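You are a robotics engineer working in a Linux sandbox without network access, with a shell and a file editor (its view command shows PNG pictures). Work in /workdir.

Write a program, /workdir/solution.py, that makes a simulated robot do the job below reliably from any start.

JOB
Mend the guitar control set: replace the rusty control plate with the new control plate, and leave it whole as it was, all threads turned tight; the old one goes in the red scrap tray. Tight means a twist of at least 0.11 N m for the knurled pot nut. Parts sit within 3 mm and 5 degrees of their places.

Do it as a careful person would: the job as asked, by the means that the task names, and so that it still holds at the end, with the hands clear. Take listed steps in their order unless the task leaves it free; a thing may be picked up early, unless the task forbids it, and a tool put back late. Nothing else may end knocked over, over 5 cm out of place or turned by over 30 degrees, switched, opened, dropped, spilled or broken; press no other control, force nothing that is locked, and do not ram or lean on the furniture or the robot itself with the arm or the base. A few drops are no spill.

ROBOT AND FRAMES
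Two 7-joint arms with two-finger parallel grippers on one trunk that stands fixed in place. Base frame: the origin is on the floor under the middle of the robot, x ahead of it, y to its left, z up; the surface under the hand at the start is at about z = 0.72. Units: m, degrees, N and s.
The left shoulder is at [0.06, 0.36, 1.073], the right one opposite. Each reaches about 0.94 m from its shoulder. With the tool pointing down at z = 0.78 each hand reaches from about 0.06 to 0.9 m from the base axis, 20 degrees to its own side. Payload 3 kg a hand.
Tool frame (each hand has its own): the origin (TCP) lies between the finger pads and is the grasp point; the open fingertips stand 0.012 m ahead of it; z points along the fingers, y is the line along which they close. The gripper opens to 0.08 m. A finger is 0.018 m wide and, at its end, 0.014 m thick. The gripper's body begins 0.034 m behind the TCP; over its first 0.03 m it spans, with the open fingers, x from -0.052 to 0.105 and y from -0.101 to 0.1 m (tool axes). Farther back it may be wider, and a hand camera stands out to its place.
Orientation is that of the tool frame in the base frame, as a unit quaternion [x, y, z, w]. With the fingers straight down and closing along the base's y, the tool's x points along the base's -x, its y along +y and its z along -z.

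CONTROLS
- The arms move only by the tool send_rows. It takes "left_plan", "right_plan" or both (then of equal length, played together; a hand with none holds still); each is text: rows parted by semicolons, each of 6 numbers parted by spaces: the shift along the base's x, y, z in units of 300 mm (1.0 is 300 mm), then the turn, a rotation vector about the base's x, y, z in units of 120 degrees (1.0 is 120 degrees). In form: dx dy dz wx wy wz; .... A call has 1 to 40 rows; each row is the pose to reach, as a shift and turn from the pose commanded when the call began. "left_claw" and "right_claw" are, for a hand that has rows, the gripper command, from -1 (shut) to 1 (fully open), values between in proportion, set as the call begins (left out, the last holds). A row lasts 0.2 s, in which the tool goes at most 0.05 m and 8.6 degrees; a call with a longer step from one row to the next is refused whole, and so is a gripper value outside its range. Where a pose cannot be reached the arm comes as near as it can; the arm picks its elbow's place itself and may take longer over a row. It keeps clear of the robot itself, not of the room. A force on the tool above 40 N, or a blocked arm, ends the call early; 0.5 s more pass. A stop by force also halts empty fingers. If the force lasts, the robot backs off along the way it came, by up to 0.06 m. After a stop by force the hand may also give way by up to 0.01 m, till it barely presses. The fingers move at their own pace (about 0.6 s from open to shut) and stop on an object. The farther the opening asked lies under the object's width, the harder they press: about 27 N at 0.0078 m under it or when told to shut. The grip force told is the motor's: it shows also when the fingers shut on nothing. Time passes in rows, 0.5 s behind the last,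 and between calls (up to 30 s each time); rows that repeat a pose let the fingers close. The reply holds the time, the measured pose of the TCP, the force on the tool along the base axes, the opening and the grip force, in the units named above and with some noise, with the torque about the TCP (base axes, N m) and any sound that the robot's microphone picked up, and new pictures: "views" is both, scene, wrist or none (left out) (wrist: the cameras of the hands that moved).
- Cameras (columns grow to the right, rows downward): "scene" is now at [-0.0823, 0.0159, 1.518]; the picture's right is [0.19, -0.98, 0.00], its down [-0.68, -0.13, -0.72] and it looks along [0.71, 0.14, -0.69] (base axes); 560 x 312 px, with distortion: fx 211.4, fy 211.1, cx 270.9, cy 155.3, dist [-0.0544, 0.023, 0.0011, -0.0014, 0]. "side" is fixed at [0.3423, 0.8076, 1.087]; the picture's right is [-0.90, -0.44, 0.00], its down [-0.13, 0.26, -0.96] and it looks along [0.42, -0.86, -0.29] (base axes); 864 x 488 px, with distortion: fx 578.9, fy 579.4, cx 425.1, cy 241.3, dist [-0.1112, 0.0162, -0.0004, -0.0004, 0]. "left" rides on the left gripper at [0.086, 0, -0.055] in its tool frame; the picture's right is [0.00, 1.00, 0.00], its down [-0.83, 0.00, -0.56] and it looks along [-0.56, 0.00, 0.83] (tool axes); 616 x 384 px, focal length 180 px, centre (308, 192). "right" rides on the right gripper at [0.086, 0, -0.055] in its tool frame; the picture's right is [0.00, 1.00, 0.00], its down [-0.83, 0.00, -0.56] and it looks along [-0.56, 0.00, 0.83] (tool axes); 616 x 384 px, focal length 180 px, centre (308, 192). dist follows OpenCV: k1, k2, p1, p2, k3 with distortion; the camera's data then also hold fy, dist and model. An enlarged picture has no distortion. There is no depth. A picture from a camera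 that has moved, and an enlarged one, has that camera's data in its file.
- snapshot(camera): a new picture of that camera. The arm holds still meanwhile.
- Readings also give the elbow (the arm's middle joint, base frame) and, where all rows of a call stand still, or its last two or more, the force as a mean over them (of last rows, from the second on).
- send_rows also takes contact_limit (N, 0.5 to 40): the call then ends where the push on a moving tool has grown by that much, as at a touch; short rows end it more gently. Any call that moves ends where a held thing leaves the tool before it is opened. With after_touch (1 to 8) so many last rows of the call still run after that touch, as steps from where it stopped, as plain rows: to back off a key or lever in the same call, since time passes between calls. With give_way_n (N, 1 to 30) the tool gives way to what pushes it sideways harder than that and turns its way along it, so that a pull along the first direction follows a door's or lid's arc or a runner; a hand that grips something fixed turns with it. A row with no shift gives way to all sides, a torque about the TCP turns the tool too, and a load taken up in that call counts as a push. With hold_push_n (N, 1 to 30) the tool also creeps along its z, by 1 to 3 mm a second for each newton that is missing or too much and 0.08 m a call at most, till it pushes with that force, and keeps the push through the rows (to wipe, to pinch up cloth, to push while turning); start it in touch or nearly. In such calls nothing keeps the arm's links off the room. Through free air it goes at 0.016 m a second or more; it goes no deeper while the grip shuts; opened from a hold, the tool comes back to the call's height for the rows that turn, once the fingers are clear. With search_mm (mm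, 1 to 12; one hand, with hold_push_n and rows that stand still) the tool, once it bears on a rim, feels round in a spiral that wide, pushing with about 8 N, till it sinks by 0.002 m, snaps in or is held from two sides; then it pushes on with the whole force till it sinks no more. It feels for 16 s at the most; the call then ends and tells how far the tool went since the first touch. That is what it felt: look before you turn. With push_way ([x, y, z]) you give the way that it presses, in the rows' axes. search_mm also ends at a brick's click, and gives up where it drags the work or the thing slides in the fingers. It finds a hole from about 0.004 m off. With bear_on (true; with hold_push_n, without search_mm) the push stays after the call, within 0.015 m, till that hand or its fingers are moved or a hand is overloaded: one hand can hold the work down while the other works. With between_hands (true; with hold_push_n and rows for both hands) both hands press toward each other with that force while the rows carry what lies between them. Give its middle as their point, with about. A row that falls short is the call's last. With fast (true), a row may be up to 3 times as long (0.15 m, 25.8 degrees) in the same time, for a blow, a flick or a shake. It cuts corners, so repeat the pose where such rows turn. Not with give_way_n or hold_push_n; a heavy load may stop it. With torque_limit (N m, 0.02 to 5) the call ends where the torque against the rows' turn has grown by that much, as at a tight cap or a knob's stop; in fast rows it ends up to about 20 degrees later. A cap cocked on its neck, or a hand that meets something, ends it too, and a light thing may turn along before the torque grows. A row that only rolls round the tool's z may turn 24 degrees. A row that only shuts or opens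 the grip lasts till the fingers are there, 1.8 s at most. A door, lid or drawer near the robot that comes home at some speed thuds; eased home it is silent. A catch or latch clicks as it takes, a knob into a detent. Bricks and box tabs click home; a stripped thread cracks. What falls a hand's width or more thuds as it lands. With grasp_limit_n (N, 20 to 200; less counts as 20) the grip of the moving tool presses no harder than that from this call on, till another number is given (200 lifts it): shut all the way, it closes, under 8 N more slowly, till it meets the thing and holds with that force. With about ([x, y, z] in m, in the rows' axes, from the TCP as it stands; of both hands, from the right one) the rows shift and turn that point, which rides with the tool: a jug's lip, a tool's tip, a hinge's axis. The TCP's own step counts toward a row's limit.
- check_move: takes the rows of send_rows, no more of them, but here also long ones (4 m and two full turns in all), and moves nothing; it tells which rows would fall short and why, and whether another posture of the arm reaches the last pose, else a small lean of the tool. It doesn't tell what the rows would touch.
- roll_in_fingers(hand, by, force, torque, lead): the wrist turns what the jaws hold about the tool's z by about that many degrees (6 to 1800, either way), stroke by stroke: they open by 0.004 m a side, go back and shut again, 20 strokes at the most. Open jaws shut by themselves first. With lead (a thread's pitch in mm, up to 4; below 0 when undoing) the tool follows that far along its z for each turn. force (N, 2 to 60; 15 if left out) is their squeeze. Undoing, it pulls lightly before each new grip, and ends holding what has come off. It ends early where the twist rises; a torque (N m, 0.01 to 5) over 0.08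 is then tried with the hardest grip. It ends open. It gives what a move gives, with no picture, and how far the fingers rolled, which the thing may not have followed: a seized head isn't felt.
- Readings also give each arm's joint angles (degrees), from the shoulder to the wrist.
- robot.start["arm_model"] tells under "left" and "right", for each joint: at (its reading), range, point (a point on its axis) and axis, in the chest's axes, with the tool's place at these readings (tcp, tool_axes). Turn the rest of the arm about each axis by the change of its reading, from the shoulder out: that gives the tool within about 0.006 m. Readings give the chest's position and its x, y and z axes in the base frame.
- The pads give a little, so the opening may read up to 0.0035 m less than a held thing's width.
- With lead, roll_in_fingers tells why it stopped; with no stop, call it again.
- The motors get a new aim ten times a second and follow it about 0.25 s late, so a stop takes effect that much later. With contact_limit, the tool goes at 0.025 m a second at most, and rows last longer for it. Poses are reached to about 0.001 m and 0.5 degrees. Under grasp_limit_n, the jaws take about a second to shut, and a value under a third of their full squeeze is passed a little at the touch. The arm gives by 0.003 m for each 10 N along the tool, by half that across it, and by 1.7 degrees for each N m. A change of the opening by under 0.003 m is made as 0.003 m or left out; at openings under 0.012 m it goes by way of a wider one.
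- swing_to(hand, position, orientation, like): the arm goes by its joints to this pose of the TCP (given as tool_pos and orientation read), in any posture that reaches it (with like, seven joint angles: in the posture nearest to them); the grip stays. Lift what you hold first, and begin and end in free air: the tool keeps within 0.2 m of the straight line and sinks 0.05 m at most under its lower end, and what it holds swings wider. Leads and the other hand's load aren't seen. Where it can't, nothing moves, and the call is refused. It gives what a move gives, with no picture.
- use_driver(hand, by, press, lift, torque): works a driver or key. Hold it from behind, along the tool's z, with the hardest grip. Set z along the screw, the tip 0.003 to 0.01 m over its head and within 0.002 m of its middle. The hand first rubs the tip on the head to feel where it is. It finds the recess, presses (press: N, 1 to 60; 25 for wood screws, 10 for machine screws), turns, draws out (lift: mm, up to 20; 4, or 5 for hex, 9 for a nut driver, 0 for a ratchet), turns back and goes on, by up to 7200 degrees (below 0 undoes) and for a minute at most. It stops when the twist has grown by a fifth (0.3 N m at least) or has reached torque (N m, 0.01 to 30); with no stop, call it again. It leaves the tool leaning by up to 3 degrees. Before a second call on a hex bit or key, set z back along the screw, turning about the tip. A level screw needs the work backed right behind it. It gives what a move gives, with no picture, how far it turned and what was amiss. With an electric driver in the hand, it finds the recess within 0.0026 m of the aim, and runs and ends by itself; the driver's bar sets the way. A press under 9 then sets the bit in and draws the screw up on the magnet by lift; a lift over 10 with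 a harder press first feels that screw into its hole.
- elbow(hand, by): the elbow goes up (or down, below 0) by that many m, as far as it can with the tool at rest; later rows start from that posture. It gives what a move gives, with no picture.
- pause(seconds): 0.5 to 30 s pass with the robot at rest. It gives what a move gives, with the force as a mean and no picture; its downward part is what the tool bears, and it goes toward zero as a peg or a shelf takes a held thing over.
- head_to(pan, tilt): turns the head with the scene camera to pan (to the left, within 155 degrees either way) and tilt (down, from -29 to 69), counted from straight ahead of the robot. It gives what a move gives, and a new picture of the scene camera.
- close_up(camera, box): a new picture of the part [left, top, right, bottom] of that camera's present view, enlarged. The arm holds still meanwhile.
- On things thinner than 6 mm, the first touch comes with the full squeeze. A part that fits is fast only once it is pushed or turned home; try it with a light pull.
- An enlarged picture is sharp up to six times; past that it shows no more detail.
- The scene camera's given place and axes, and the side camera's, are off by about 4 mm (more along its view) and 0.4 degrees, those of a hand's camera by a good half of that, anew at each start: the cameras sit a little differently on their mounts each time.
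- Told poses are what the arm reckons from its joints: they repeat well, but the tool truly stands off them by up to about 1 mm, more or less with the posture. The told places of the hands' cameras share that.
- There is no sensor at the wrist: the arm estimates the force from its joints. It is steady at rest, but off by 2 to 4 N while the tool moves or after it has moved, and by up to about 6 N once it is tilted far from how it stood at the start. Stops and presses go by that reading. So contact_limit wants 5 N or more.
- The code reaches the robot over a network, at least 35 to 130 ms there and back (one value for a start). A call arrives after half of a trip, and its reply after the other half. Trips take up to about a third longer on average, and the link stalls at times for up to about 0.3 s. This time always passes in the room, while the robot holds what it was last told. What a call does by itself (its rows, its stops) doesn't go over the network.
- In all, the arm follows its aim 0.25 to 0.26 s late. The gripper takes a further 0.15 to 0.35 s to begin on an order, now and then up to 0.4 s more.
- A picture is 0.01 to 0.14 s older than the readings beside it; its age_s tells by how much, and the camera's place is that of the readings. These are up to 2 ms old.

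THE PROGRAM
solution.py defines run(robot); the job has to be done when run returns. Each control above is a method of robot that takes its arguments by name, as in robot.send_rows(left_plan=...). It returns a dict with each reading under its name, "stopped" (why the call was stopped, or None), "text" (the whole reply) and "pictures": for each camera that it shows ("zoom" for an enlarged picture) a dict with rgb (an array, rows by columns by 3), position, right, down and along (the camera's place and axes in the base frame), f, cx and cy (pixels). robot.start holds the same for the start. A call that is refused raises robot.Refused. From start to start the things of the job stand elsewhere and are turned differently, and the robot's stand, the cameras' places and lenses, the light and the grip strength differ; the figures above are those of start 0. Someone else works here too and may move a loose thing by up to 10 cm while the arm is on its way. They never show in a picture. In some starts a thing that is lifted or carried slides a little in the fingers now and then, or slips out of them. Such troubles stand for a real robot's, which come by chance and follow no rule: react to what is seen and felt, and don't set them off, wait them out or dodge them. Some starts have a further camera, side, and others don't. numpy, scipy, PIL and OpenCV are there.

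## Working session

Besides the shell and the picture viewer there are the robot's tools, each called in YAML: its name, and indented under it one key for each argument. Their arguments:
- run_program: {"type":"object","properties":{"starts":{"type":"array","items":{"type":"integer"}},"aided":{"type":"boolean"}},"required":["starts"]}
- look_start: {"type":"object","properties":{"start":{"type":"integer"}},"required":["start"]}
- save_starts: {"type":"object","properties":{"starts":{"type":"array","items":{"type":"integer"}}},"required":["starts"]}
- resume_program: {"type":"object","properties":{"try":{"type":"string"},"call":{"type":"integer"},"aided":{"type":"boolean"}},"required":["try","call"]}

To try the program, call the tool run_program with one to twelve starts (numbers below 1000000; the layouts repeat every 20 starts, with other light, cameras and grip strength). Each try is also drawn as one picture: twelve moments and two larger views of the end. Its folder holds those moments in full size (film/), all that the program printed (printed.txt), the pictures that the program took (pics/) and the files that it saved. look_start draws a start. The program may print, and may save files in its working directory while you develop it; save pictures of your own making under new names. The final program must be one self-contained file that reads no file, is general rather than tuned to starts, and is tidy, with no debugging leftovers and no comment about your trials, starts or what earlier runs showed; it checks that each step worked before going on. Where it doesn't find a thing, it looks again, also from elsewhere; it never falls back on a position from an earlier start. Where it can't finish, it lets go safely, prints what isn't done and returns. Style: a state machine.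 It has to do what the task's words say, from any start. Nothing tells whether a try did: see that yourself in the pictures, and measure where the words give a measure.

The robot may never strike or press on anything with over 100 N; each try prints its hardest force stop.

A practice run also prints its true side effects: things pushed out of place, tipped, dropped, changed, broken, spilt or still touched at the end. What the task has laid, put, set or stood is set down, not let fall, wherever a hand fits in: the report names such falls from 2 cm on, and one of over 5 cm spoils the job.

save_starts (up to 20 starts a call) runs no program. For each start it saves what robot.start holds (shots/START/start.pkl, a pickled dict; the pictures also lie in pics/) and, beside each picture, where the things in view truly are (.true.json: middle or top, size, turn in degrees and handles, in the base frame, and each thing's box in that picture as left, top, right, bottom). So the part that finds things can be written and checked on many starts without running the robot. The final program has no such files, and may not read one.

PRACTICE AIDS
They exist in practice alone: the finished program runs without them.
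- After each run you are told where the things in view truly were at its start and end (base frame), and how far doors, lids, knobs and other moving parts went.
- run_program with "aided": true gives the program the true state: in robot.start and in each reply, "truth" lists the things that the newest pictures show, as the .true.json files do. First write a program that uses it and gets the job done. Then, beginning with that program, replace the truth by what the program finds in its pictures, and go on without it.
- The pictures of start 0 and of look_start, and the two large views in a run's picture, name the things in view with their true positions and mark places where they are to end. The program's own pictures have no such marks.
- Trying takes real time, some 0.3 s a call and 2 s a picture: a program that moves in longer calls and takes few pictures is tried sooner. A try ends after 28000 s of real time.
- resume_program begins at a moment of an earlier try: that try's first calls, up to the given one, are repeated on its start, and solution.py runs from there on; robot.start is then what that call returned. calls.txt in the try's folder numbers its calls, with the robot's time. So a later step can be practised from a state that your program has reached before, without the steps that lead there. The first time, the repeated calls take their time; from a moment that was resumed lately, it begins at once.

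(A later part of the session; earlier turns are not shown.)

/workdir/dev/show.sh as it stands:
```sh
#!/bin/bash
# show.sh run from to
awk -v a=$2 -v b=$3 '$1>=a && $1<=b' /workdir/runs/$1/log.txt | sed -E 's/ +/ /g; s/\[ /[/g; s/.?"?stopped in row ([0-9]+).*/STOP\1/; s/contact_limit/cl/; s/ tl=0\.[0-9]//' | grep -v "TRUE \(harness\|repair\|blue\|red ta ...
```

```bash
cd /workdir; grep -n "tool_pos" runs/020_start6/log.txt | sed -E 's/.*right_elbow[^|]*//' | cut -c1-400; cut -c1-200 runs/020_start6/log.txt | sed -E 's/ +/ /g' | grep -v TRUE | tail -42; grep -a "turned\|yaw" runs/020_start6/printed.txt | head; cat dev/src/old/x1.py
```

```text
| chest position: [0.0001, -0.0001, 1.073] | chest axes: [[1.0, 0.0, 0.0], [0.0, 1.0, 0.0], [0.0, 0.0, 1.0]] | head pan, tilt: [9.0, 47.5] | fingers rolled: -90.0 | strokes: 2
| chest position: [0.0001, -0.0001, 1.073] | chest axes: [[1.0, 0.0, 0.0], [0.0, 1.0, 0.0], [0.0, 0.0, 1.0]] | head pan, tilt: [9.0, 47.5] | fingers rolled: -90.0 | strokes: 2
 46 776.8 r 3 [ 0. -0.6 -0.5 0.1 -0.1 0. ] -> [734.5 15.9 784.5] h=151.2 tl=0.2 w=24.8 g=0.0 F=[-0.1, 0.6, -1.5] Mz=-0.04 
 47 778.6 r 10 [ 0. 0. 0. 0. 0. 40.] {'torque_limit': 0.07} -> [734.1 15.9 784.9] h=166.1 tl=0.0 w=24.8 g=0.1 F=[-1.2, 0.8, -1.5] Mz=-0.07 ['stopped in row 5 (right hand): the torque grew 
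 48 781.1 r 10 [ 0. 0. 0. 0. 0. -40.] {'torque_limit': 0.07} -> [733.9 16.4 784.7] h=125.7 tl=0.2 w=24.8 g=0.0 F=[-0.3, 1.0, -1.0] Mz=-0.05 
 49 781.9 r 1 [0. 0. 0. 0. 0. 0.] o=24 -> [733.7 16.3 784.4] h=125.9 tl=0.3 w=24.8 g=0.1 F=[-0.4, 1.1, -1.1] Mz=-0.03 
 50 782.9 r 2 [ 0. 0. 0. 0. 0. 25.3] -> [734.1 15.9 784.7] h=151.5 tl=0.3 w=24.8 g=0.1 F=[-0.3, 0.3, -2.2] Mz=-0.11 
 51 784.1 r 3 [ 0.3 0.6 0.7 0.2 0.2 -0.3] -> [734.3 17. 784.9] h=151.2 tl=0.4 w=24.8 g=0.0 F=[0.4, 0.3, -1.6] Mz=-0.11 
 52 785.4 r 3 [ 0.1 -0.5 0.5 -0.3 0.2 0. ] -> [734.4 17. 785.9] h=151.2 tl=0.4 w=24.8 g=0.1 F=[0.5, 0.4, -1.7] Mz=-0.07 
 53 787.3 r 10 [ 0. 0. 0. 0. 0. 40.] {'torque_limit': 0.09} -> [734.2 16.5 786. ] h=172.0 tl=0.4 w=24.8 g=0.0 F=[0.1, 1.1, -1.7] Mz=-0.16 ['stopped in row 6 (right hand): the torque grew b
 54 788.1 r 10 [ 0. 0. 0. 0. 0. -40.] {'torque_limit': 0.09} -> [734.2 16.5 785.9] h=170.9 tl=0.4 w=24.8 g=0.0 F=[-1.0, 0.8, -1.6] Mz=-0.15 ['stopped in row 2 (right hand): the torque
 55 788.9 r 1 [0. 0. 0. 0. 0. 0.] o=24 -> [734.1 16.5 785.7] h=170.9 tl=0.4 w=24.8 g=0.0 F=[-1.1, 0.7, -1.6] Mz=-0.15 
 56 789.8 r 1 [ 0. 0. 0. 0. 0. -19.7] -> [734.3 16.3 785.5] h=150.7 tl=0.5 w=24.8 g=0.0 F=[-0.3, 0.8, -2.6] Mz=-0.07 
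 57 793.1 r 10 [ 0. 0. 0. 0. 0. 40.] {'torque_limit': 0.11} -> [734.4 16.5 785.2] h=191.0 tl=0.5 w=24.8 g=0.0 F=[-1.6, -0.5, -1.4] Mz=-0.06 
 58 795.7 r 10 [ 0. 0. 0. 0. 0. -40.] {'torque_limit': 0.11} -> [733.8 16.6 785.8] h=150.9 tl=0.4 w=24.8 g=0.0 F=[-0.4, 1.6, -1.5] Mz=-0.14 
 59 796.5 r 1 [0. 0. 0. 0. 0. 0.] o=24 -> [733.9 16.5 785.8] h=151.0 tl=0.4 w=24.8 g=0.0 F=[-0.2, 1.6, -1.7] Mz=-0.11 
 60 797.2 r 1 [0. 0. 0. 0. 0. 0.2] -> [733.9 16.5 785.7] h=151.0 tl=0.4 w=24.8 g=0.0 F=[-0.2, 1.7, -1.7] Mz=-0.12 
 61 798.4 r 3 [ 0.5 0. -0.3 0.3 -0.3 0.2] -> [734.7 16.4 785.1] h=151.6 tl=0.3 w=24.8 g=0.1 F=[-0.3, 0.8, -1.7] Mz=-0.08 
 62 801.4 r 10 [ 0. 0. 0. 0. 0. 40.] {'torque_limit': 0.13} -> [734.6 16.6 785.5] h=191.6 tl=0.0 w=24.8 g=0.0 F=[1.3, 0.9, -1.7] Mz=-0.11 
 63 803.0 r 10 [ 0. 0. 0. 0. 0. -40.] {'torque_limit': 0.13} -> [734.3 16.4 785.1] h=180.6 tl=0.1 w=24.8 g=0.0 F=[-0.7, 0.8, -1.8] Mz=-0.03 ['stopped in row 4 (right hand): the torque
 64 803.8 r 1 [0. 0. 0. 0. 0. 0.] o=24 -> [734.3 16.3 784.9] h=180.5 tl=0.1 w=24.8 g=0.0 F=[-0.7, 0.9, -1.9] Mz=-0.03 
 65 804.8 r 2 [ 0. 0. 0. 0. 0. -29.2] -> [734.8 16.6 786.2] h=151.0 tl=0.3 w=24.8 g=0.0 F=[0.2, 1.5, -2.3] Mz=-0.13 
 66 805.9 r 3 [-0.4 -0.1 -0.8 -0.2 -0.2 0.2] -> [734.5 16.6 784.4] h=151.4 tl=0.3 w=24.8 g=0.0 F=[-0.3, 1.0, -2.2] Mz=-0.07 
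 67 807.1 r 3 [-0.1 -0.1 1. -0.2 -0.2 -0.2] -> [734.1 16.1 785.4] h=151.4 tl=0.5 w=24.8 g=0.1 F=[-0.2, 1.2, -2.8] Mz=-0.07 
 68 808.3 r 1 [0. 0. 0. 0. 0. 0.] o=0 -> [734.2 16.1 785.4] h=151.3 tl=0.5 w=14.3 g=23.1 F=[0.0, 1.7, -2.7] Mz=-0.11 
 69 809.1 r 20 [ 0. 0. 0. 0. 0. 40.] {'torque_limit': 0.06} -> [734.2 16.1 785.4] h=151.4 tl=0.5 w=14.3 g=22.9 F=[-0.8, 0.7, -1.8] Mz=-0.07 ['stopped in row 2 (right hand): the torque grew
 70 810.1 r 1 [0. 0. 0. 0. 0. 0.] o=24 -> [734.2 16.1 785.4] h=151.4 tl=0.5 w=24.1 g=0.0 F=[-0.7, 1.1, -1.9] Mz=-0.03 
 71 810.8 r 1 [ 0. 0. 0. 0. 0. -0.2] -> [734.2 16.1 785.3] h=151.4 tl=0.5 w=24.1 g=0.0 F=[-0.6, 1.1, -1.9] Mz=-0.04 
 72 810.8 NUTS [([0.735, 0.016, 0.775], -99.0), ([0.734, -0.038, 0.775], -90.0)]
 73 812.1 r 1 [0. 0. 0. 0. 0. 0.] o=0 -> [734.2 16.1 785.4] h=151.3 tl=0.5 w=13.9 g=22.8 F=[0.2, 2.0, -1.9] Mz=-0.09 
 74 813.0 r 20 [ 0. 0. 0. 0. 0. 40.] {'torque_limit': 0.09} -> [734.2 16.1 785.4] h=151.8 tl=0.5 w=13.9 g=22.7 F=[0.0, 1.5, -2.9] Mz=-0.11 ['stopped in row 2 (right hand): the torque grew 
 75 814.2 r 1 [0. 0. 0. 0. 0. 0.] o=24 -> [734.2 16.1 785.4] h=151.8 tl=0.5 w=24.1 g=0.0 F=[0.0, 1.0, -2.8] Mz=-0.13 
 76 815.0 r 1 [ 0. 0. 0. 0. 0. -0.5] -> [734.2 16.2 785.4] h=151.3 tl=0.5 w=24.1 g=0.1 F=[0.4, 0.9, -3.0] Mz=-0.04 
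 77 815.0 NUTS [([0.735, 0.016, 0.775], -97.0), ([0.734, -0.038, 0.775], -90.0)]
 78 816.2 r 1 [0. 0. 0. 0. 0. 0.] o=0 -> [734.2 16.1 785.5] h=151.3 tl=0.5 w=13.9 g=22.6 F=[0.1, 0.6, -3.0] Mz=-0.04 
 79 817.2 r 20 [ 0. 0. 0. 0. 0. 40.] {'torque_limit': 0.12} -> [734.2 16.1 785.5] h=152.0 tl=0.5 w=13.9 g=22.7 F=[-1.0, 0.8, -2.8] Mz=-0.21 ['stopped in row 2 (right hand): the torque grew
 80 818.4 r 1 [0. 0. 0. 0. 0. 0.] o=24 -> [734.2 16.1 785.5] h=152.0 tl=0.5 w=24.1 g=0.0 F=[-1.0, 1.0, -2.9] Mz=-0.17 
 81 819.1 r 1 [ 0. 0. 0. 0. 0. -0.8] -> [734.2 16.2 785.5] h=151.4 tl=0.5 w=24.1 g=0.2 F=[-1.0, 1.1, -2.8] Mz=-0.08 
 82 819.1 NUTS [([0.735, 0.016, 0.775], -96.0), ([0.734, -0.038, 0.775], -90.0)]
 83 820.4 r 1 [0. 0. 0. 0. 0. 0.] o=0 -> [734.2 16.1 785.6] h=151.5 tl=0.5 w=13.9 g=23.6 F=[-1.1, 0.9, -2.7] Mz=-0.09 
 84 821.4 r 20 [ 0. 0. 0. 0. 0. 40.] {'torque_limit': 0.15} -> [734.2 16.1 785.6] h=152.6 tl=0.5 w=13.9 g=22.9 F=[-2.2, 0.1, -1.7] Mz=0.02 ['stopped in row 3 (right hand): the torque grew 
 85 822.6 r 1 [0. 0. 0. 0. 0. 0.] o=24 -> [734.2 16.1 785.6] h=152.6 tl=0.5 w=24.1 g=0.0 F=[-1.4, 0.7, -2.5] Mz=-0.02 
 86 823.4 r 1 [ 0. 0. 0. 0. 0. -1.4] -> [734.2 16.1 785.5] h=151.2 tl=0.5 w=24.1 g=0.0 F=[-1.4, 0.4, -2.2] Mz=0.01 
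 87 823.4 NUTS [([0.735, 0.016, 0.775], -96.0), ([0.734, -0.038, 0.775], -90.0)]

def _run(robot):
    A=Arm(robot,'left');base=hand_pose([.5840,-.0358,.7868],-90.3)
    def mv(p):
        d=np.r_[p[:3]-A.pose[:3],(turn_of(p)*turn_of(A.pose).inv()).as_rotvec(degrees=True)]
        A.play([d,d])
    for dx,dy,dh in [(1.5,0,0),(-1.5,0,0),(0,1.8,0),(1.2,-1.5,0),(0,0,1),(0,0,-1),(0,0,0)]:
        A.play([np.zeros(6)],hold_push_n=8,search_mm=3);_L(_T['r']['text'][-420:].replace('\n',' | '))
        A.feel(10*MM,8)
        robot.close_up(camera='left',box=[200,150,416,300])
        A.lift(base[2]-A.pose[2],.002);A.play([np.zeros(6)])
        mv(base+[dx*MM,dy*MM,0,0,0,dh]);A.feel(6*MM)
```

```bash
cd /workdir; cut -c1-200 runs/020_start6/log.txt | sed -E 's/ +/ /g; s/.?"?.stopped in row ([0-9]+).*/STOP\1/; s/ tl=0\.[0-9]//' | grep -v TRUE | head -50; for r in 021_start9 022_start6 023_start6; do echo $r; grep NUTS runs/$r/log.txt | cut -c1-150 | head -40; done
```

```text
 1 682.5 NUTS [([0.735, 0.016, 0.775], -81.0), ([0.734, -0.038, 0.775], -91.0)]
 2 683.7 r 1 [0. 0. 0. 0. 0. 0.] o=0 -> [734.4 16.5 785.4] h=211.2 w=13.9 g=23.0 F=[-1.5, 0.8, -2.3] Mz=-0.19 
 3 684.7 r 15 [ 0. 0. 0. 0. 0. -60.] {'torque_limit': 0.14} -> [734.4 16.5 785.4] h=208.8 w=13.9 g=23.2 F=[-1.0, 0.5, -1.7] Mz=-0.01 STOP2
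 3 684.7 [0.365, -0.255, 1.125] | right joints allow a turn about the tool's z of: [310.0, -40.0] | chest position: [0.0001, -0.0001, 1.073] | chest axes: [[1.0, 0.0, 0.0], [0.0, 1.0, 0.0], [0.0, 0
 4 685.9 r 1 [0. 0. 0. 0. 0. 0.] o=24 -> [734.5 16.5 785.4] h=208.8 w=24.1 g=0.1 F=[-0.8, 0.4, -2.0] Mz=0.0 
 5 686.6 r 1 [0. 0. 0. 0. 0. 2.4] -> [734.4 16.6 785.4] h=211.2 w=24.1 g=0.0 F=[-0.3, 0.5, -2.2] Mz=0.02 
 6 686.6 NUTS [([0.735, 0.016, 0.775], -84.0), ([0.734, -0.038, 0.775], -91.0)]
 7 687.9 r 1 [0. 0. 0. 0. 0. 0.] o=0 -> [734.4 16.6 785.4] h=211.1 w=13.9 g=22.6 F=[-0.4, 0.5, -2.2] Mz=-0.02 
 8 689.4 r 15 [ 0. 0. 0. 0. 0. -60.] {'torque_limit': 0.18} -> [734.6 16.5 785.4] h=199.2 w=13.9 g=23.2 F=[-0.5, 0.6, -2.6] Mz=-0.21 STOP4
 8 689.4 0.3643, -0.253, 1.126] | right joints allow a turn about the tool's z of: [300.0, -50.0] | chest position: [0.0001, -0.0001, 1.073] | chest axes: [[1.0, 0.0, 0.0], [0.0, 1.0, 0.0], [0.0, 0
 9 690.3 r 1 [0. 0. 0. 0. 0. 0.] o=24 -> [734.7 16.5 785.5] h=199.2 w=24.1 g=0.1 F=[0.0, 0.8, -2.9] Mz=-0.17 
 10 691.1 r 1 [ 0. 0. 0. 0. 0. 12.] -> [734.4 16.8 785.3] h=211.4 w=24.1 g=0.2 F=[0.3, 0.6, -1.8] Mz=-0.11 
 11 691.1 NUTS [([0.735, 0.016, 0.775], -92.0), ([0.734, -0.038, 0.775], -91.0)]
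 12 692.3 r 1 [0. 0. 0. 0. 0. 0.] o=0 -> [734.5 16.6 785.3] h=211.2 w=14.6 g=23.0 F=[0.2, 0.6, -1.9] Mz=-0.03 
 13 697.1 r 15 [ 0. 0. 0. 0. 0. -60.] {'torque_limit': 0.22} -> [734.6 16.1 785.3] h=151.0 w=14.3 g=22.6 F=[-1.2, -0.1, -1.3] Mz=-0.08 
 13 697.1 .0143 | right_grip_force: 22.6 | right_joint angles: [16.3, 66.0, 21.7, 60.0, -23.7, 57.7, -112.5] | right_elbow: [0.3579, -0.2411, 1.132] | right joints allow a turn about the tool's z of
 14 698.3 r 1 [0. 0. 0. 0. 0. 0.] o=24 -> [734.6 16.1 785.3] h=151.0 w=24.1 g=0.0 F=[-1.2, 0.2, -1.2] Mz=-0.06 
 15 699.5 r 3 [ 0. 0. 0. 0. 0. 60.2] -> [734.3 16.3 785.7] h=211.8 w=24.1 g=0.1 F=[-0.4, 0.4, -2.4] Mz=-0.17 
 16 699.5 NUTS [([0.735, 0.016, 0.775], -102.0), ([0.734, -0.038, 0.775], -91.0)]
 17 700.9 r 1 [0. 0. 0. 0. 0. 0.] o=0 -> [734.3 16.3 785.7] h=211.6 w=15.0 g=22.5 F=[-0.6, 0.9, -2.7] Mz=-0.06 
 18 705.3 r 15 [ 0. 0. 0. 0. 0. -60.] {'torque_limit': 0.28} -> [734.6 16. 785.5] h=151.4 w=14.3 g=23.1 F=[-0.5, -2.8, -1.7] Mz=-0.14 
 18 705.3 ight_grip_force: 23.1 | right_joint angles: [16.6, 66.0, 21.3, 59.7, -23.4, 58.0, -112.9] | right_elbow: [0.3579, -0.2399, 1.131] | right joints allow a turn about the tool's z of: [250.0,
 19 706.5 r 1 [0. 0. 0. 0. 0. 0.] o=24 -> [734.6 16.8 785.8] h=151.4 w=24.1 g=0.1 F=[0.4, -0.2, -1.0] Mz=-0.07 
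 20 707.6 r 3 [ 0. 0. 0. 0. 0. 59.8] -> [734.5 16.3 784.5] h=211.7 w=24.1 g=0.1 F=[-0.6, 0.9, -1.8] Mz=-0.02 
 21 708.8 r 3 [-0.1 0.2 0.9 -0.3 0.3 -0.5] -> [734.7 16.3 786.1] h=210.7 w=24.1 g=0.0 F=[-0.5, 0.1, -1.5] Mz=-0.19 
 22 710.0 r 3 [-0.3 0.2 -0.7 -0.2 -0.3 0.5] -> [734.5 16.5 785.4] h=211.2 w=24.1 g=0.0 F=[-0.9, 0.5, -1.8] Mz=-0.04 
 23 710.0 NUTS [([0.735, 0.015, 0.775], -102.0), ([0.734, -0.039, 0.775], -91.0)]
 24 711.2 r 1 [0. 0. 0. 0. 0. 0.] o=0 -> [734.5 16.3 785.3] h=211.2 w=15.0 g=23.1 F=[-0.4, -0.3, -1.9] Mz=-0.09 
 25 715.6 r 15 [ 0. 0. 0. 0. 0. -60.] {'torque_limit': 0.4} -> [733.7 16.4 785.1] h=151.2 w=14.3 g=23.0 F=[-0.8, -1.3, -2.8] Mz=-0.08 
 25 715.6 .0143 | right_grip_force: 23.0 | right_joint angles: [16.8, 66.0, 21.1, 59.6, -22.9, 58.1, -112.9] | right_elbow: [0.358, -0.2391, 1.1309] | right joints allow a turn about the tool's z of
 26 716.6 r 1 [0. 0. 0. 0. 0. 0.] o=24 -> [734. 16.6 785.4] h=151.2 w=24.1 g=0.1 F=[-0.7, 0.0, -3.1] Mz=-0.07 
 27 717.8 r 3 [ 0. 0. 0. 0. 0. 60.] -> [734.5 16.1 785.7] h=211.7 w=24.1 g=0.0 F=[-0.1, 0.8, -1.7] Mz=-0.17 
 28 718.9 r 3 [-0.1 0.4 -0.3 0.2 0.3 -0.5] -> [734.1 17.7 785.6] h=210.7 w=24.1 g=0.1 F=[0.1, 0.5, -1.6] Mz=-0.06 
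 29 720.1 r 3 [ 0.3 -1.2 -0.2 0.2 -0.2 0.5] -> [734.2 16.5 785.5] h=211.3 w=24.1 g=0.0 F=[0.0, 0.6, -2.0] Mz=-0.2 
 30 720.1 NUTS [([0.735, 0.016, 0.775], -103.0), ([0.734, -0.038, 0.775], -91.0)]
 31 742.8 tool_pos: [0.7339, 0.0166, 0.7857] | right_orientation: [1.0, 0.01, 0.003, -0.001] | right_force: [-0.3, -0.2, -1.9] | right_mean force: [-0.39, -0.27, -1.81] | right_moment: [0.05, -0.05,
 32 743.5 r 1 [0. 0. 0. 0. 0. 0.] o=24 -> [733.9 16.6 785.7] h=181.1 w=24.8 g=0.1 F=[-0.5, -0.2, -1.8] Mz=-0.05 
 33 744.5 r 2 [ 0. 0. 0. 0. 0. 30.1] -> [734.4 16.3 785.5] h=211.7 w=24.8 g=0.0 F=[-0.1, 1.2, -2.5] Mz=-0.04 
 34 744.5 NUTS [([0.735, 0.016, 0.775], -102.0), ([0.734, -0.038, 0.775], -91.0)]
 35 766.3 ght_tool_pos: [0.7337, 0.0164, 0.7858] | right_orientation: [1.0, 0.013, 0.0, -0.003] | right_force: [-0.3, 1.6, -2.2] | right_mean force: [-0.52, 1.32, -2.08] | right_moment: [-0.15, -0.1
 36 767.0 r 1 [0. 0. 0. 0. 0. 0.] o=24 -> [733.7 16.4 785.7] h=181.5 w=24.8 g=0.0 F=[-0.3, 1.6, -2.2] Mz=-0.05 
 37 768.1 r 2 [ 0. 0. 0. 0. 0. -30.3] -> [734.4 16.9 785.9] h=150.7 w=24.8 g=0.1 F=[-0.5, 1.8, 0.0] Mz=-0.14 
 38 769.3 r 3 [ 0. -0.4 -0.5 0. 0.5 0.5] -> [733.8 15.6 786. ] h=151.4 w=24.8 g=0.1 F=[-0.4, 0.7, -0.2] Mz=-0.08 
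 39 770.5 r 3 [ 0.6 0.9 -0.6 0.1 -0.1 -0.2] -> [734.4 16.8 784.9] h=151.4 w=24.8 g=0.1 F=[0.0, 0.3, -0.8] Mz=-0.06 
 40 770.5 NUTS [([0.735, 0.016, 0.775], -100.0), ([0.734, -0.038, 0.775], -90.0)]
 41 771.8 r 10 [ 0. 0. 0. 0. 0. 40.] {'torque_limit': 0.05} -> [734.3 17.3 785.2] h=160.5 w=24.8 g=0.0 F=[0.6, 0.0, -1.9] Mz=-0.13 STOP4
 42 772.9 r 10 [ 0. 0. 0. 0. 0. -40.] {'torque_limit': 0.05} -> [734.2 17.5 784.8] h=157.2 w=24.8 g=0.1 F=[0.9, 0.5, -1.9] Mz=-0.19 STOP3
 43 773.6 r 1 [0. 0. 0. 0. 0. 0.] o=24 -> [734.2 17.4 784.6] h=157.0 w=24.8 g=0.0 F=[0.9, 0.6, -1.8] Mz=-0.18 
 44 774.4 r 1 [ 0. 0. 0. 0. 0. -5.8] -> [734.4 17. 784.7] h=151.1 w=24.8 g=0.0 F=[0.6, 0.6, -1.9] Mz=0.04 
 45 775.6 r 3 [ 0. -0.5 0.7 0.1 -0.1 0.1] -> [734.4 17.1 785.9] h=151.2 w=24.8 g=0.0 F=[0.2, 0.6, -1.6] Mz=-0.1 
021_start9
   5  155.1    NUTS  ([0.585, -0.088, 0.775], -90.0)
  10  163.3    NUTS F=20 g=17.8 ([0.585, -0.088, 0.775], -108.0)
  17  173.7    NUTS F=24 g=22.9 ([0.585, -0.088, 0.775], -112.0)
  24  184.2    NUTS F=28 g=28.1 ([0.585, -0.088, 0.775], -117.0)
  31  195.2    NUTS F=32 g=25.7 ([0.584, -0.088, 0.775], -117.0)
  38  205.9    NUTS F=36 g=31.9 ([0.585, -0.088, 0.775], -120.0)
  45  215.9    NUTS F=40 g=43.6 ([0.585, -0.088, 0.775], -132.0)
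  52  226.2    NUTS F=50 g=44.0 ([0.585, -0.088, 0.775], -133.0)
  57  233.5    NUTS undone ([0.585, -0.088, 0.776], -26.0)
  64  244.0    NUTS F=20 g=18.2 ([0.585, -0.088, 0.775], -97.0)
  70  253.8    NUTS F=20 g=19.0 ([0.584, -0.088, 0.775], -109.0)
  75  262.6    NUTS F=24 g=24.1 ([0.584, -0.088, 0.775], -114.0)
  80  270.7    NUTS F=28 g=27.5 ([0.584, -0.088, 0.775], -115.0)
  86  280.6    NUTS F=32 g=25.8 ([0.584, -0.088, 0.775], -116.0)
  91  288.7    NUTS F=36 g=31.8 ([0.585, -0.088, 0.775], -120.0)
  96  296.5    NUTS F=40 g=44.1 ([0.585, -0.088, 0.775], -132.0)
 103  306.6    NUTS F=50 g=43.6 ([0.585, -0.088, 0.775], -133.0)
 146  369.3    NUTS  ([0.585, -0.088, 0.775], -137.0)
022_start6
   5  686.4    NUTS  ([0.735, 0.016, 0.775], -81.0)
  12  697.0    NUTS quick ([0.735, 0.016, 0.775], -103.0)
  17  704.8    NUTS quick ([0.735, 0.016, 0.775], -103.0)
  23  715.6    NUTS slow ([0.735, 0.016, 0.775], -104.0)
  30  727.6    NUTS slow ([0.735, 0.016, 0.775], -105.0)
  37  739.7    NUTS mid ([0.735, 0.016, 0.775], -106.0)
023_start6
   5  686.4    NUTS  ([0.735, 0.016, 0.775], -81.0)
  12  696.6    NUTS quick ([0.735, 0.016, 0.775], -103.0)
  19  707.0    NUTS quick ([0.735, 0.016, 0.775], -104.0)
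  23  711.1   NUTS static 190 w 14.6 13.9 M -0.05 0.04 -0.01 d=0.05
  27  715.2   NUTS static 187 w 14.3 13.9 M -0.11 0.0 -0.07 d=0.07
  31  719.1   NUTS static 184 w 14.3 14.3 M -0.13 0.25 0.07 d=0.18
  35  723.3   NUTS static 181 w 13.9 14.3 M -0.12 0.08 -0.08 d=0.16
  39  727.6   NUTS static 178 w 13.9 14.6 M -0.1 0.02 -0.14 d=0.16
  43  731.7   NUTS static 175 w 14.3 15.0 M 0.04 0.09 -0.03 d=0.12
  47  736.4   NUTS static 172 w 14.3 15.0 M 0.04 0.02 -0.08 d=0.10
  51  740.5   NUTS static 169 w 14.6 15.0 M 0.03 0.15 0.1 d=0.05
  55  744.6   NUTS static 166 w 14.6 15.0 M -0.19 0.02 -0.06 d=0.08
  59  748.7   NUTS static 163 w 15.0 15.0 M -0.02 -0.07 -0.11 d=0.04
  63  753.1   NUTS static 160 w 15.0 15.0 M 0.02 -0.09 -0.09 d=0.00
  67  757.6   NUTS static 157 w 15.0 15.0 M -0.03 -0.16 -0.16 d=0.00
  71  761.5   NUTS static 154 w 15.0 14.6 M -0.08 -0.19 -0.16 d=-0.03
  75  765.6   NUTS static 151 w 15.0 14.3 M -0.01 -0.1 -0.06 d=-0.04
  79  769.5   NUTS static 148 w 15.0 14.3 M -0.04 -0.23 -0.14 d=-0.09
  83  773.4   NUTS static 145 w 14.6 13.9 M -0.07 -0.13 -0.11 d=-0.02
  87  777.5   NUTS static 142 w 14.6 13.9 M -0.04 0.02 -0.03 d=0.05
  91  781.4   NUTS static 139 w 14.3 14.3 M -0.13 0.0 -0.08 d=0.08
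  95  785.6   NUTS static 136 w 14.3 14.3 M -0.16 0.22 0.02 d=0.20
  99  789.7   NUTS static 133 w 13.9 14.6 M -0.18 0.06 -0.12 d=0.18
 104  794.0    NUTS  ([0.735, 0.016, 0.775], -106.0)
```

```bash
cd /workdir/dev; ./show.sh 026_start6 636 690 170; ./show.sh 026_start1 355 392 170
```

```text
 636 1043.5 r 5 [0. 0. 48.2 0. -0. 0. ] -> [658.9 -23.6 826.3] h=1.5 w=19.0 g=22.6 F=[-0.8, 1.3, -3.1] Mz=-0.23 
 637 1045.3 r 6 [75.9 -15.7 2.2 -0.1 -0. -1.3] -> [735. -39.7 828.2] h=0.2 w=19.0 g=22.9 F=[-0.7, 0.1, -2.0] Mz=-0.02 
 638 1045.3 TRUE knurled control knob [0.735, -0.04, 0.825] -91.0 0
 638 1045.3 fit HOLDER [638] q=0.89 [733.7 19.5 729. 0. 0. -89.6] d [-0.4 0.6 0. 0. 0. 0.2] 
 639 1046.7 r 3 [-0.4 0.9 0. 0.1 -0.2 0.2] -> [734.6 -38.9 828.2] h=0.2 w=19.0 g=23.0 F=[-0.3, -0.1, -2.4] Mz=-0.04 
 640 1048.3 r 5 [0. 0.1 -14.7 0.1 0.2 0.2] {'cl': 9} -> [734.7 -39. 813.5] h=0.7 w=19.0 g=22.7 F=[-0.5, 0.6, -1.3] Mz=0.01 
 641 1053.7 r 28 [0. 0. -28. 0. 0. 0.] {'cl': 6} -> [734.8 -38.7 794.1] h=0.7 w=19.0 g=23.0 F=[0.2, 0.9, -1.3] Mz=-0.06 STOP24
 642 1054.8 r 1 [0. 0. 0. 0. 0. 0.] o=29 -> [734.8 -38.7 794.1] h=0.7 w=28.9 g=0.0 F=[0.3, 1.0, -1.7] Mz=-0.05 
 642 1054.8 == press_knob outer knob
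 643 1056.2 r 4 [0. 0. 30.2 -0. -0. 0. ] -> [734.7 -38.6 824.4] h=0.7 w=28.9 g=0.0 F=[-0.6, 1.5, -1.2] Mz=-0.16 
 644 1057.4 r 1 [0. 0. 0. 0. 0. 0.] o=0 -> [734.7 -38.6 824.3] h=0.7 w=0.0 g=17.3 F=[-0.6, 1.5, -1.2] Mz=-0.16 
 645 1058.6 r 3 [-0.5 0.1 3. 0.1 0.1 -0.3] -> [733.8 -38.1 827.1] h=0.2 w=0.0 g=18.4 F=[-0.1, 1.9, -1.1] Mz=-0.07 
 646 1058.6 TRUE knurled control knob [0.735, -0.039, 0.791] -91.0 0
 646 1058.6 fit HOLDER [646] q=0.88 [734. 19.2 729. 0. 0. -89.5] d [0.2 -0.3 0. 0. 0. 0. ] 
 647 1060.0 r 3 [0.7 -0.7 0. 0.1 0.1 0.3] -> [734.8 -39. 826.8] h=0.5 w=0.0 g=17.8 F=[-0.4, 1.5, -0.7] Mz=-0.02 
 648 1061.4 r 4 [-0.3 0.2 -8.5 -0.2 -0. 0. ] {'cl': 9} -> [734.6 -39. 818.7] h=0.5 w=0.0 g=18.0 F=[-0.9, 1.3, -0.1] Mz=-0.02 
 649 1066.6 r 24 [0. 0. -24. 0. 0. 0.] {'cl': 26} -> [735.4 -38.9 811.3] h=0.5 w=0.0 g=17.8 F=[-0.1, 1.0, 2.3] Mz=-0.01 ['heard: snap',STOP23
 650 1067.8 r 3 [0. 0. 16. 0. 0. 0.] -> [734.7 -38.9 826.2] h=0.5 w=0.0 g=17.9 F=[-0.5, 1.9, -1.5] Mz=-0.18 
 650 1067.8 == pick_up middle knob
 651 1069.5 r 5 [0. 0. 49.8 0. 0. 0. ] -> [734.6 -39. 876.2] h=0.5 w=0.0 g=18.1 F=[-0.4, 1.1, -2.3] Mz=-0.07 
 652 1073.3 r 16 [-314.6 -411. 123.8 -0.1 0.1 -0.5] o=80 -> [419.4 -449.8 1000. ] h=0.2 w=79.6 g=0.1 F=[-0.8, 1.2, -1.3] Mz=-0.13 
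 653 1074.5 l 1 [0. 0. 0. 0. 0. 0.] o=32 -> [420.1 449.6 999.8] h=-0.1 w=32.3 g=0.1 F=[1.0, -0.5, -0.6] Mz=-0.03 
 654 1078.1 l 15 [238.7 -401.7 -173.8 0.2 0. 0.6] -> [658.6 47.7 826.2] h=0.6 w=32.3 g=0.0 F=[0.4, -0.2, 0.4] Mz=0.16 
 655 1079.2 l 3 [0.2 0.2 -33.2 -0.1 0.2 -0.1] -> [658.4 48.3 793.1] h=0.6 w=32.3 g=0.0 F=[1.3, 0.0, -1.5] Mz=-0.02 
 656 1079.2 TRUE knurled pot nut [0.735, 0.015, 0.775] -116.0 0
 656 1079.2 TRUE knurled control knob [0.735, -0.039, 0.79] -91.0 0
 656 1079.2 fit KNOB [656] q=0.99 [660.2 47.7 729. 0. 0. -87.7] d [1.3 -0.2 0. 0. 0. 1.4] 
 657 1080.5 l 3 [1.8 -0.6 0. 0. -0.3 1.3] -> [661. 48. 793.1] h=1.6 w=32.3 g=0.1 F=[0.8, 0.8, 0.2] Mz=-0.14 
 658 1081.7 l 3 [-0.8 -0.3 0. -0. 0.2 0.3] -> [659.9 47.8 793.3] h=2.1 w=32.3 g=0.1 F=[0.8, 0.6, -1.5] Mz=-0.01 
 659 1084.5 l 11 [0.3 -0.1 -43.3 0. -0.3 -0.2] {'cl': 9} -> [660.2 47.6 750. ] h=2.1 w=32.3 g=0.1 F=[1.2, 0.6, 0.5] Mz=0.07 
 660 1087.7 l 15 [0. 0. -15. 0. 0. 0.] {'cl': 5} -> [660.1 47.7 741.2] h=2.1 w=32.3 g=0.0 F=[1.3, -1.1, -0.5] Mz=0.18 STOP13
 661 1088.4 l 1 [0. 0. 1.8 0. 0. 0. ] -> [660.3 47.7 742.3] h=2.1 w=32.3 g=0.0 F=[0.1, -1.1, -1.1] Mz=0.2 
 662 1088.4 fit KNOB [662] q=0.69 [660.4 47.8 729. 0. 0. -82.5] d [0.2 0.1 0. 0. 0. 5.2] 
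 663 1089.7 l 1 [0. 0. 0. 0. 0. 0.] o=0 {'grasp_limit_n': 200} -> [660.3 47.7 742.4] h=2.1 w=19.0 g=23.2 F=[0.2, -1.1, -1.0] Mz=0.21 
 664 1092.1 l 9 [0. 0. 35. 0. 0. 0.] -> [660. 47.7 778. ] h=2.1 w=19.0 g=23.0 F=[-0.1, -0.7, -2.9] Mz=-0.05 
 664 1092.1 == fit_knob middle knob
 665 1093.7 l 5 [0. 0. 48. 0. 0. 0.] -> [659.9 47.7 826.1] h=1.9 w=19.0 g=22.6 F=[-0.2, 0.0, -1.1] Mz=0.07 
 666 1095.5 l 6 [74. -32.6 2.3 0. 0. -1.5] -> [734.4 14.7 827.9] h=0.6 w=19.0 g=22.9 F=[0.2, -0.2, -1.5] Mz=0.09 
 667 1095.5 TRUE knurled control knob [0.734, 0.015, 0.824] -92.0 0
 667 1095.5 fit HOLDER [667] q=0.88 [735.4 18.3 729. 0. 0. -89.8] d [1.4 -0.9 0. 0. 0. -0.2] 
 668 1096.9 l 3 [0.9 -0.5 0. 0.2 0.1 -0.3] -> [735.3 14.3 828.4] h=0.1 w=19.0 g=23.2 F=[0.7, -0.7, -0.2] Mz=-0.05 
 669 1098.0 l 3 [0. -0.1 -0.5 -0.2 -0. 0.1] -> [735.3 14.3 828.5] h=0.1 w=19.0 g=23.2 F=[0.7, -0.7, -0.2] Mz=-0.05 
 670 1099.8 l 6 [0. -0.1 -15.1 -0.2 -0. 0.1] {'cl': 9} -> [735.3 13.8 812.7] h=0.1 w=19.0 g=22.8 F=[0.4, -0.3, -0.7] Mz=0.11 
 671 1102.6 l 28 [0. 0. -28. 0. 0. 0.] {'cl': 6} -> [735.6 14.2 806. ] h=0.1 w=19.0 g=23.3 F=[-0.5, 0.0, -2.1] Mz=0.08 STOP11
 671 1102.6 !! SETBACK fit_knob the middle knob does not go onto its shaft
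 671 1102.6 == recover middle knob
 672 1103.3 l 1 [0. 0. 0. 0. 0. 0.] -> [735.6 14.2 805.9] h=0.1 w=19.0 g=23.7 F=[-0.4, 0.0, -2.2] Mz=0.08 
 673 1104.9 l 5 [0. 0. 20.1 0. 0. 0. ] -> [735.8 14.2 826.7] h=0.1 w=19.0 g=23.4 F=[1.9, -0.6, -3.6] Mz=-0.2 
 673 1104.9 == fit_knob middle knob
 674 1104.9 TRUE knurled control knob [0.735, 0.014, 0.823] -92.0 0
 674 1104.9 fit HOLDER [674] q=0.89 [735.4 18.3 729. 0. 0. -89.7] d [-0. -0. 0. 0. 0. 0.1] 
 675 1106.7 l 5 [-0.5 -0. -13.3 0.3 0.1 0.2] {'cl': 9} -> [734.4 13.9 812.4] h=0.6 w=19.0 g=23.1 F=[-0.3, -0.4, -0.1] Mz=0.27 
 676 1112.2 l 28 [0. 0. -28. 0. 0. 0.] {'cl': 6} -> [735.4 14.1 794.3] h=0.6 w=19.0 g=23.3 F=[1.4, 0.3, -0.3] Mz=0.19 STOP24
 677 1113.3 l 1 [0. 0. 0. 0. 0. 0.] o=29 -> [734.6 14. 794.4] h=0.6 w=28.9 g=0.2 F=[0.3, -0.2, -1.4] Mz=0.09 
 677 1113.3 == press_knob middle knob
 678 1114.7 l 4 [0. 0. 29.9 0. 0. 0. ] -> [734.9 14.5 823.9] h=0.5 w=28.9 g=0.1 F=[1.1, 0.4, -1.6] Mz=-0.02 
 679 1115.9 l 1 [0. 0. 0. 0. 0. 0.] o=0 -> [734.9 14.4 823.8] h=0.5 w=0.0 g=18.0 F=[1.2, 0.4, -1.7] Mz=-0.02 
 680 1117.1 l 3 [0.5 -0.1 3.5 -0.1 -0.2 -0.1] -> [735.1 13.5 827.7] h=0.5 w=0.0 g=18.2 F=[0.2, 0.2, -1.4] Mz=0.08 
 681 1117.1 TRUE knurled control knob [0.734, 0.015, 0.791] -92.0 0
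 681 1117.1 fit HOLDER [681] q=0.90 [735.2 18.3 729. 0. 0. -89.9] d [-0.2 0.1 0. 0. 0. -0.2] 
 682 1118.5 l 3 [0.1 0.8 0. -0.1 -0.2 -0.3] -> [735.1 14.4 827.3] h=0.0 w=0.0 g=17.7 F=[0.7, 1.7, -3.0] Mz=-0.07 
 683 1119.9 l 4 [0.1 -0.1 -9. 0.3 0.3 0.1] {'cl': 9} -> [735.9 14.7 818.7] h=-0.0 w=0.0 g=18.5 F=[1.8, 0.9, -0.5] Mz=0.11 
 684 1124.9 l 24 [0. 0. -24. 0. 0. 0.] {'cl': 26} -> [736.4 14.6 811.9] h=0.1 w=0.0 g=17.6 F=[0.4, 0.7, 2.4] Mz=0.21 ['heard: snap',STOP22
 685 1126.0 l 3 [0. 0. 15.4 0. 0. 0. ] -> [736.1 14.6 826.7] h=0.1 w=0.0 g=17.4 F=[2.9, 0.6, -0.8] Mz=0.01 
 685 1126.0 == inspect 
 686 1127.2 l 3 [-0.9 3.7 12.3 -0.1 -0. 0. ] -> [734.5 18.8 839. ] h=0.1 w=0.0 g=18.0 F=[0.3, 0.1, -0.4] Mz=-0.09 
 687 1127.2 TRUE knurled control knob [0.735, 0.015, 0.79] -92.0 0
 687 1127.2 fit HOLDER [687] q=0.94 [735.1 18.5 729. 0. 0. -89.7] d [-0.1 0.2 0. 0. 0. 0.2] 
 688 1128.8 l 4 [0. 0. 37. 0. 0. 0.] -> [734.8 17.9 875.5] h=0.1 w=0.0 g=17.7 F=[1.5, -0.7, -2.1] Mz=0.1 
 689 1132.6 l 16 [-314.8 432.1 124.5 -0.1 0. -0.1] o=80 -> [419.7 449.9 999.9] h=0.1 w=79.9 g=0.0 F=[1.2, 0.4, -0.4] Mz=-0.03 
 355 604.2 r 6 [0. 0. -0.3 0. 0. -116. ] -> [684. -136.7 784.9] h=92.8 w=14.8 g=34.9 F=[0.1, 1.6, 0.3] Mz=-0.04 
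 356 606.0 r 1 [0. 0. 0. 0. 0. 0.] o=24 -> [684.6 -136.7 785.6] h=92.8 w=24.7 g=0.0 F=[0.2, 1.3, -0.5] Mz=-0.2 
 357 607.6 r 5 [0. 0. 40.4 0. 0. 0. ] -> [683.9 -136.8 825.9] h=92.8 w=24.7 g=0.0 F=[2.1, 1.1, 1.3] Mz=-0.2 
 358 611.0 r 14 [0.4 0.1 0.1 -0.1 0.3 -93.1] -> [684.4 -136.7 825.9] h=-0.5 w=24.7 g=0.1 F=[0.2, 1.1, 0.6] Mz=-0.19 
 359 612.2 r 3 [-0.1 -0. -6.4 -0.1 0. 0.1] -> [684.5 -136.6 819.2] h=-0.3 w=24.7 g=0.1 F=[0.3, 0.6, 1.2] Mz=-0.06 
 360 612.2 TRUE new control plate [0.684, -0.08, 0.771] -90.0 0
 360 612.2 TRUE knurled pot nut [0.684, -0.138, 0.775] 131.0 0
 360 612.2 fit HOLDER [360] q=0.75 [684.7 -78.8 729. 0. 0. -90.2] d [0.1 -0.1 0. 0. 0. 0.1] 
 361 612.2 fit NUT [361] q=0.67 [684.5 -136.8 771.7 0. 0. -90.2] d [0. 0. -0.3 0. 0. 0. ] 
 361 612.2 == pick_up middle nut
 362 614.2 r 1 [0. 0. 0. 0. 0. 0.] o=28 -> [684.5 -136.6 819.2] h=-0.3 w=28.6 g=0.1 F=[0.3, 0.5, 1.3] Mz=-0.04 
 363 615.4 r 3 [0. 0. 6.8 0. 0. 0. ] -> [684.3 -136.7 825.9] h=-0.3 w=28.6 g=0.1 F=[0.7, 1.6, 0.9] Mz=-0.04 
 364 617.2 r 6 [-147.9 56.3 0.1 0.5 -0.1 0.1] -> [536.6 -80.5 826.2] h=0.0 w=28.6 g=0.1 F=[-1.2, 0.2, -0.1] Mz=-0.07 
 365 618.6 r 4 [-0.2 0.1 -43. -0.1 -0.1 -0.2] -> [536.4 -80.8 783.1] h=0.0 w=28.6 g=0.0 F=[0.4, -1.0, 1.3] Mz=-0.04 
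 366 618.6 TRUE knurled pot nut [0.525, -0.157, 0.723] 75.0 1
 366 618.6 fit NUT [366] q=0.07 [537.3 -80.1 720. 0. 0. 55.7] d [0.9 0.4 0. 0. 0. -0. ] 
 366 618.6 !! SETBACK pick_up the middle nut is not where it was
 366 618.6 == recover middle nut
 367 619.6 r 1 [0. 0. 0. 0. 0. 0.] -> [536.3 -80.8 783.1] h=0.0 w=28.6 g=0.1 F=[0.4, -0.9, 1.3] Mz=-0.07 
 368 622.1 r 9 [0. 0. 42.9 0. 0. 0. ] -> [536.5 -80. 826.6] h=-0.5 w=28.6 g=0.1 F=[0.1, 2.1, -3.2] Mz=-0.3 
 368 622.1 == find middle nut
 368 622.1 - search middle nut 
 369 623.7 r 5 [-40.1 -0.3 77.4 -0.2 0. 0.3] -> [495.7 -80.7 903.9] h=-0.1 w=28.6 g=0.0 F=[2.1, 1.4, 0.6] Mz=-0.15 
 370 623.7 TRUE knurled pot nut [0.523, -0.17, 0.723] 73.0 0
 370 623.7 cand [370] ['0.84 [518. -165.3 729. 0. ]', '0.25 [579.6 63.6 729. 0. ]', '0.23 [578.9 -54. 729. 0. ]']
 371 625.6 r 5 [22.3 -84.6 -54.9 0.3 0.2 -0.1] -> [518.6 -165.2 848.6] h=0.1 w=28.6 g=0.0 F=[-1.4, 1.1, 1.3] Mz=-0.19 
 373 629.2 r 14 [-0.6 -0.1 0.4 0.1 -0.4 89.7] -> [517.8 -165.4 849.2] h=89.6 w=28.6 g=0.1 F=[-1.0, 1.1, 0.7] Mz=-0.07 
 374 629.2 fit NUT [372, 374] q=0.94 [522.6 -168.8 720. 0. 0. 0. ] d [4.6 -3.5 -9. 0. 0. 0. ] 
 374 629.2 == pick_up middle nut
 375 630.4 r 1 [0. 0. 0. 0. 0. 0.] o=28 -> [517.9 -165.5 849.3] h=89.5 w=28.6 g=0.1 F=[-0.9, 1.1, 0.7] Mz=-0.06 
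 376 633.9 r 14 [4.7 -3.3 -23.3 -0.3 0.1 -89.7] -> [522.8 -168.3 826.2] h=-0.1 w=28.6 g=0.2 F=[1.0, 2.1, 1.4] Mz=-0.09 
 377 635.3 r 4 [-0.2 -0.5 -43. 0. 0.1 -0.1] -> [522.5 -169.3 782.9] h=-0.3 w=28.6 g=0.0 F=[0.3, 0.9, 1.0] Mz=0.03 
 378 635.3 fit NUT [378] q=0.79 [522.1 -169. 720. 0. 0. -0.1] d [-0.5 -0.2 0. 0. 0. -0.1] 
 379 638.2 r 11 [-0.4 0.3 -42.7 0.1 -0.2 0. ] {'cl': 9} -> [522. -169. 740.3] h=-0.3 w=28.6 g=0.1 F=[0.0, 0.6, 1.8] Mz=-0.03 
 380 640.9 r 15 [0. 0. -15. 0. 0. 0.] {'cl': 5} -> [522.6 -168.7 732.6] h=-0.3 w=28.6 g=0.1 F=[0.4, 0.4, 1.8] Mz=-0.05 STOP10
 381 641.7 r 1 [0. 0. 0.8 0. 0. 0. ] -> [522.3 -168.6 733.7] h=-0.3 w=28.6 g=0.0 F=[-0.1, 0.5, 1.3] Mz=-0.1 
 382 641.7 fit NUT [382] q=0.78 [522.4 -168.8 720. 0. 0. -0.1] d [0.3 0.3 0. 0. 0. -0. ] 
 383 643.1 r 1 [0. 0. 0. 0. 0. 0.] o=0 {'grasp_limit_n': 200} -> [522.3 -168.6 733.6] h=-0.3 w=14.0 g=35.2 F=[0.0, 0.5, 1.6] Mz=-0.08 
 384 645.5 r 9 [0. 0. 35. 0. 0. 0.] -> [522.1 -168.5 768.4] h=-0.3 w=14.0 g=34.8 F=[0.4, -0.8, 1.0] Mz=-0.3 
 384 645.5 == start_nut middle nut
 385 647.1 r 5 [0. 0. 57.6 0. 0. 0. ] -> [522.1 -168.7 825.6] h=-0.3 w=13.9 g=35.1 F=[1.8, 0.5, 1.9] Mz=-0.14 
 386 649.8 r 10 [162.6 85.9 0.4 0.1 -0.2 0.1] -> [684.4 -82.9 826. ] h=-0.3 w=13.9 g=35.1 F=[0.3, -1.4, 1.8] Mz=-0.25 
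 387 649.8 TRUE knurled pot nut [0.685, -0.084, 0.814] 68.0 0
 387 649.8 fit HOLDER [387] q=0.85 [684.6 -79.2 729. 0. 0. -90.3] d [-0.1 -0.4 0. 0. 0. -0. ] 
 388 655.3 r 23 [0.1 -0.2 -7.3 -0.2 -0.2 165.9] -> [685. -82.6 818.5] h=165.9 w=13.9 g=35.3 F=[-0.1, -0.1, 0.9] Mz=-0.18 
 389 657.5 r 8 [-0.4 -0.6 -1.9 0.1 0. 47. ] -> [684.2 -83.8 817.2] h=212.5 w=13.9 g=35.3 F=[-0.4, 2.4, 1.5] Mz=-0.13 
 390 658.7 r 3 [0.4 0.6 0. 0.1 -0.2 0.4] -> [685.4 -82.8 817.3] h=213.0 w=13.9 g=35.2 F=[-0.3, 2.0, 2.6] Mz=-0.27 
 391 659.9 r 3 [-0.8 -0.4 -0.1 0.1 -0.2 -0.1] -> [684.3 -83.8 817.2] h=213.0 w=13.9 g=35.1 F=[-0.1, 1.7, 1.4] Mz=-0.16 
 392 661.7 r 6 [0.3 0.6 -18.6 0. 0.3 -0.1] {'cl': 9} -> [683.7 -82.9 798.1] h=213.0 w=13.9 g=34.6 F=[0.3, 0.6, 1.0] Mz=-0.21 
```

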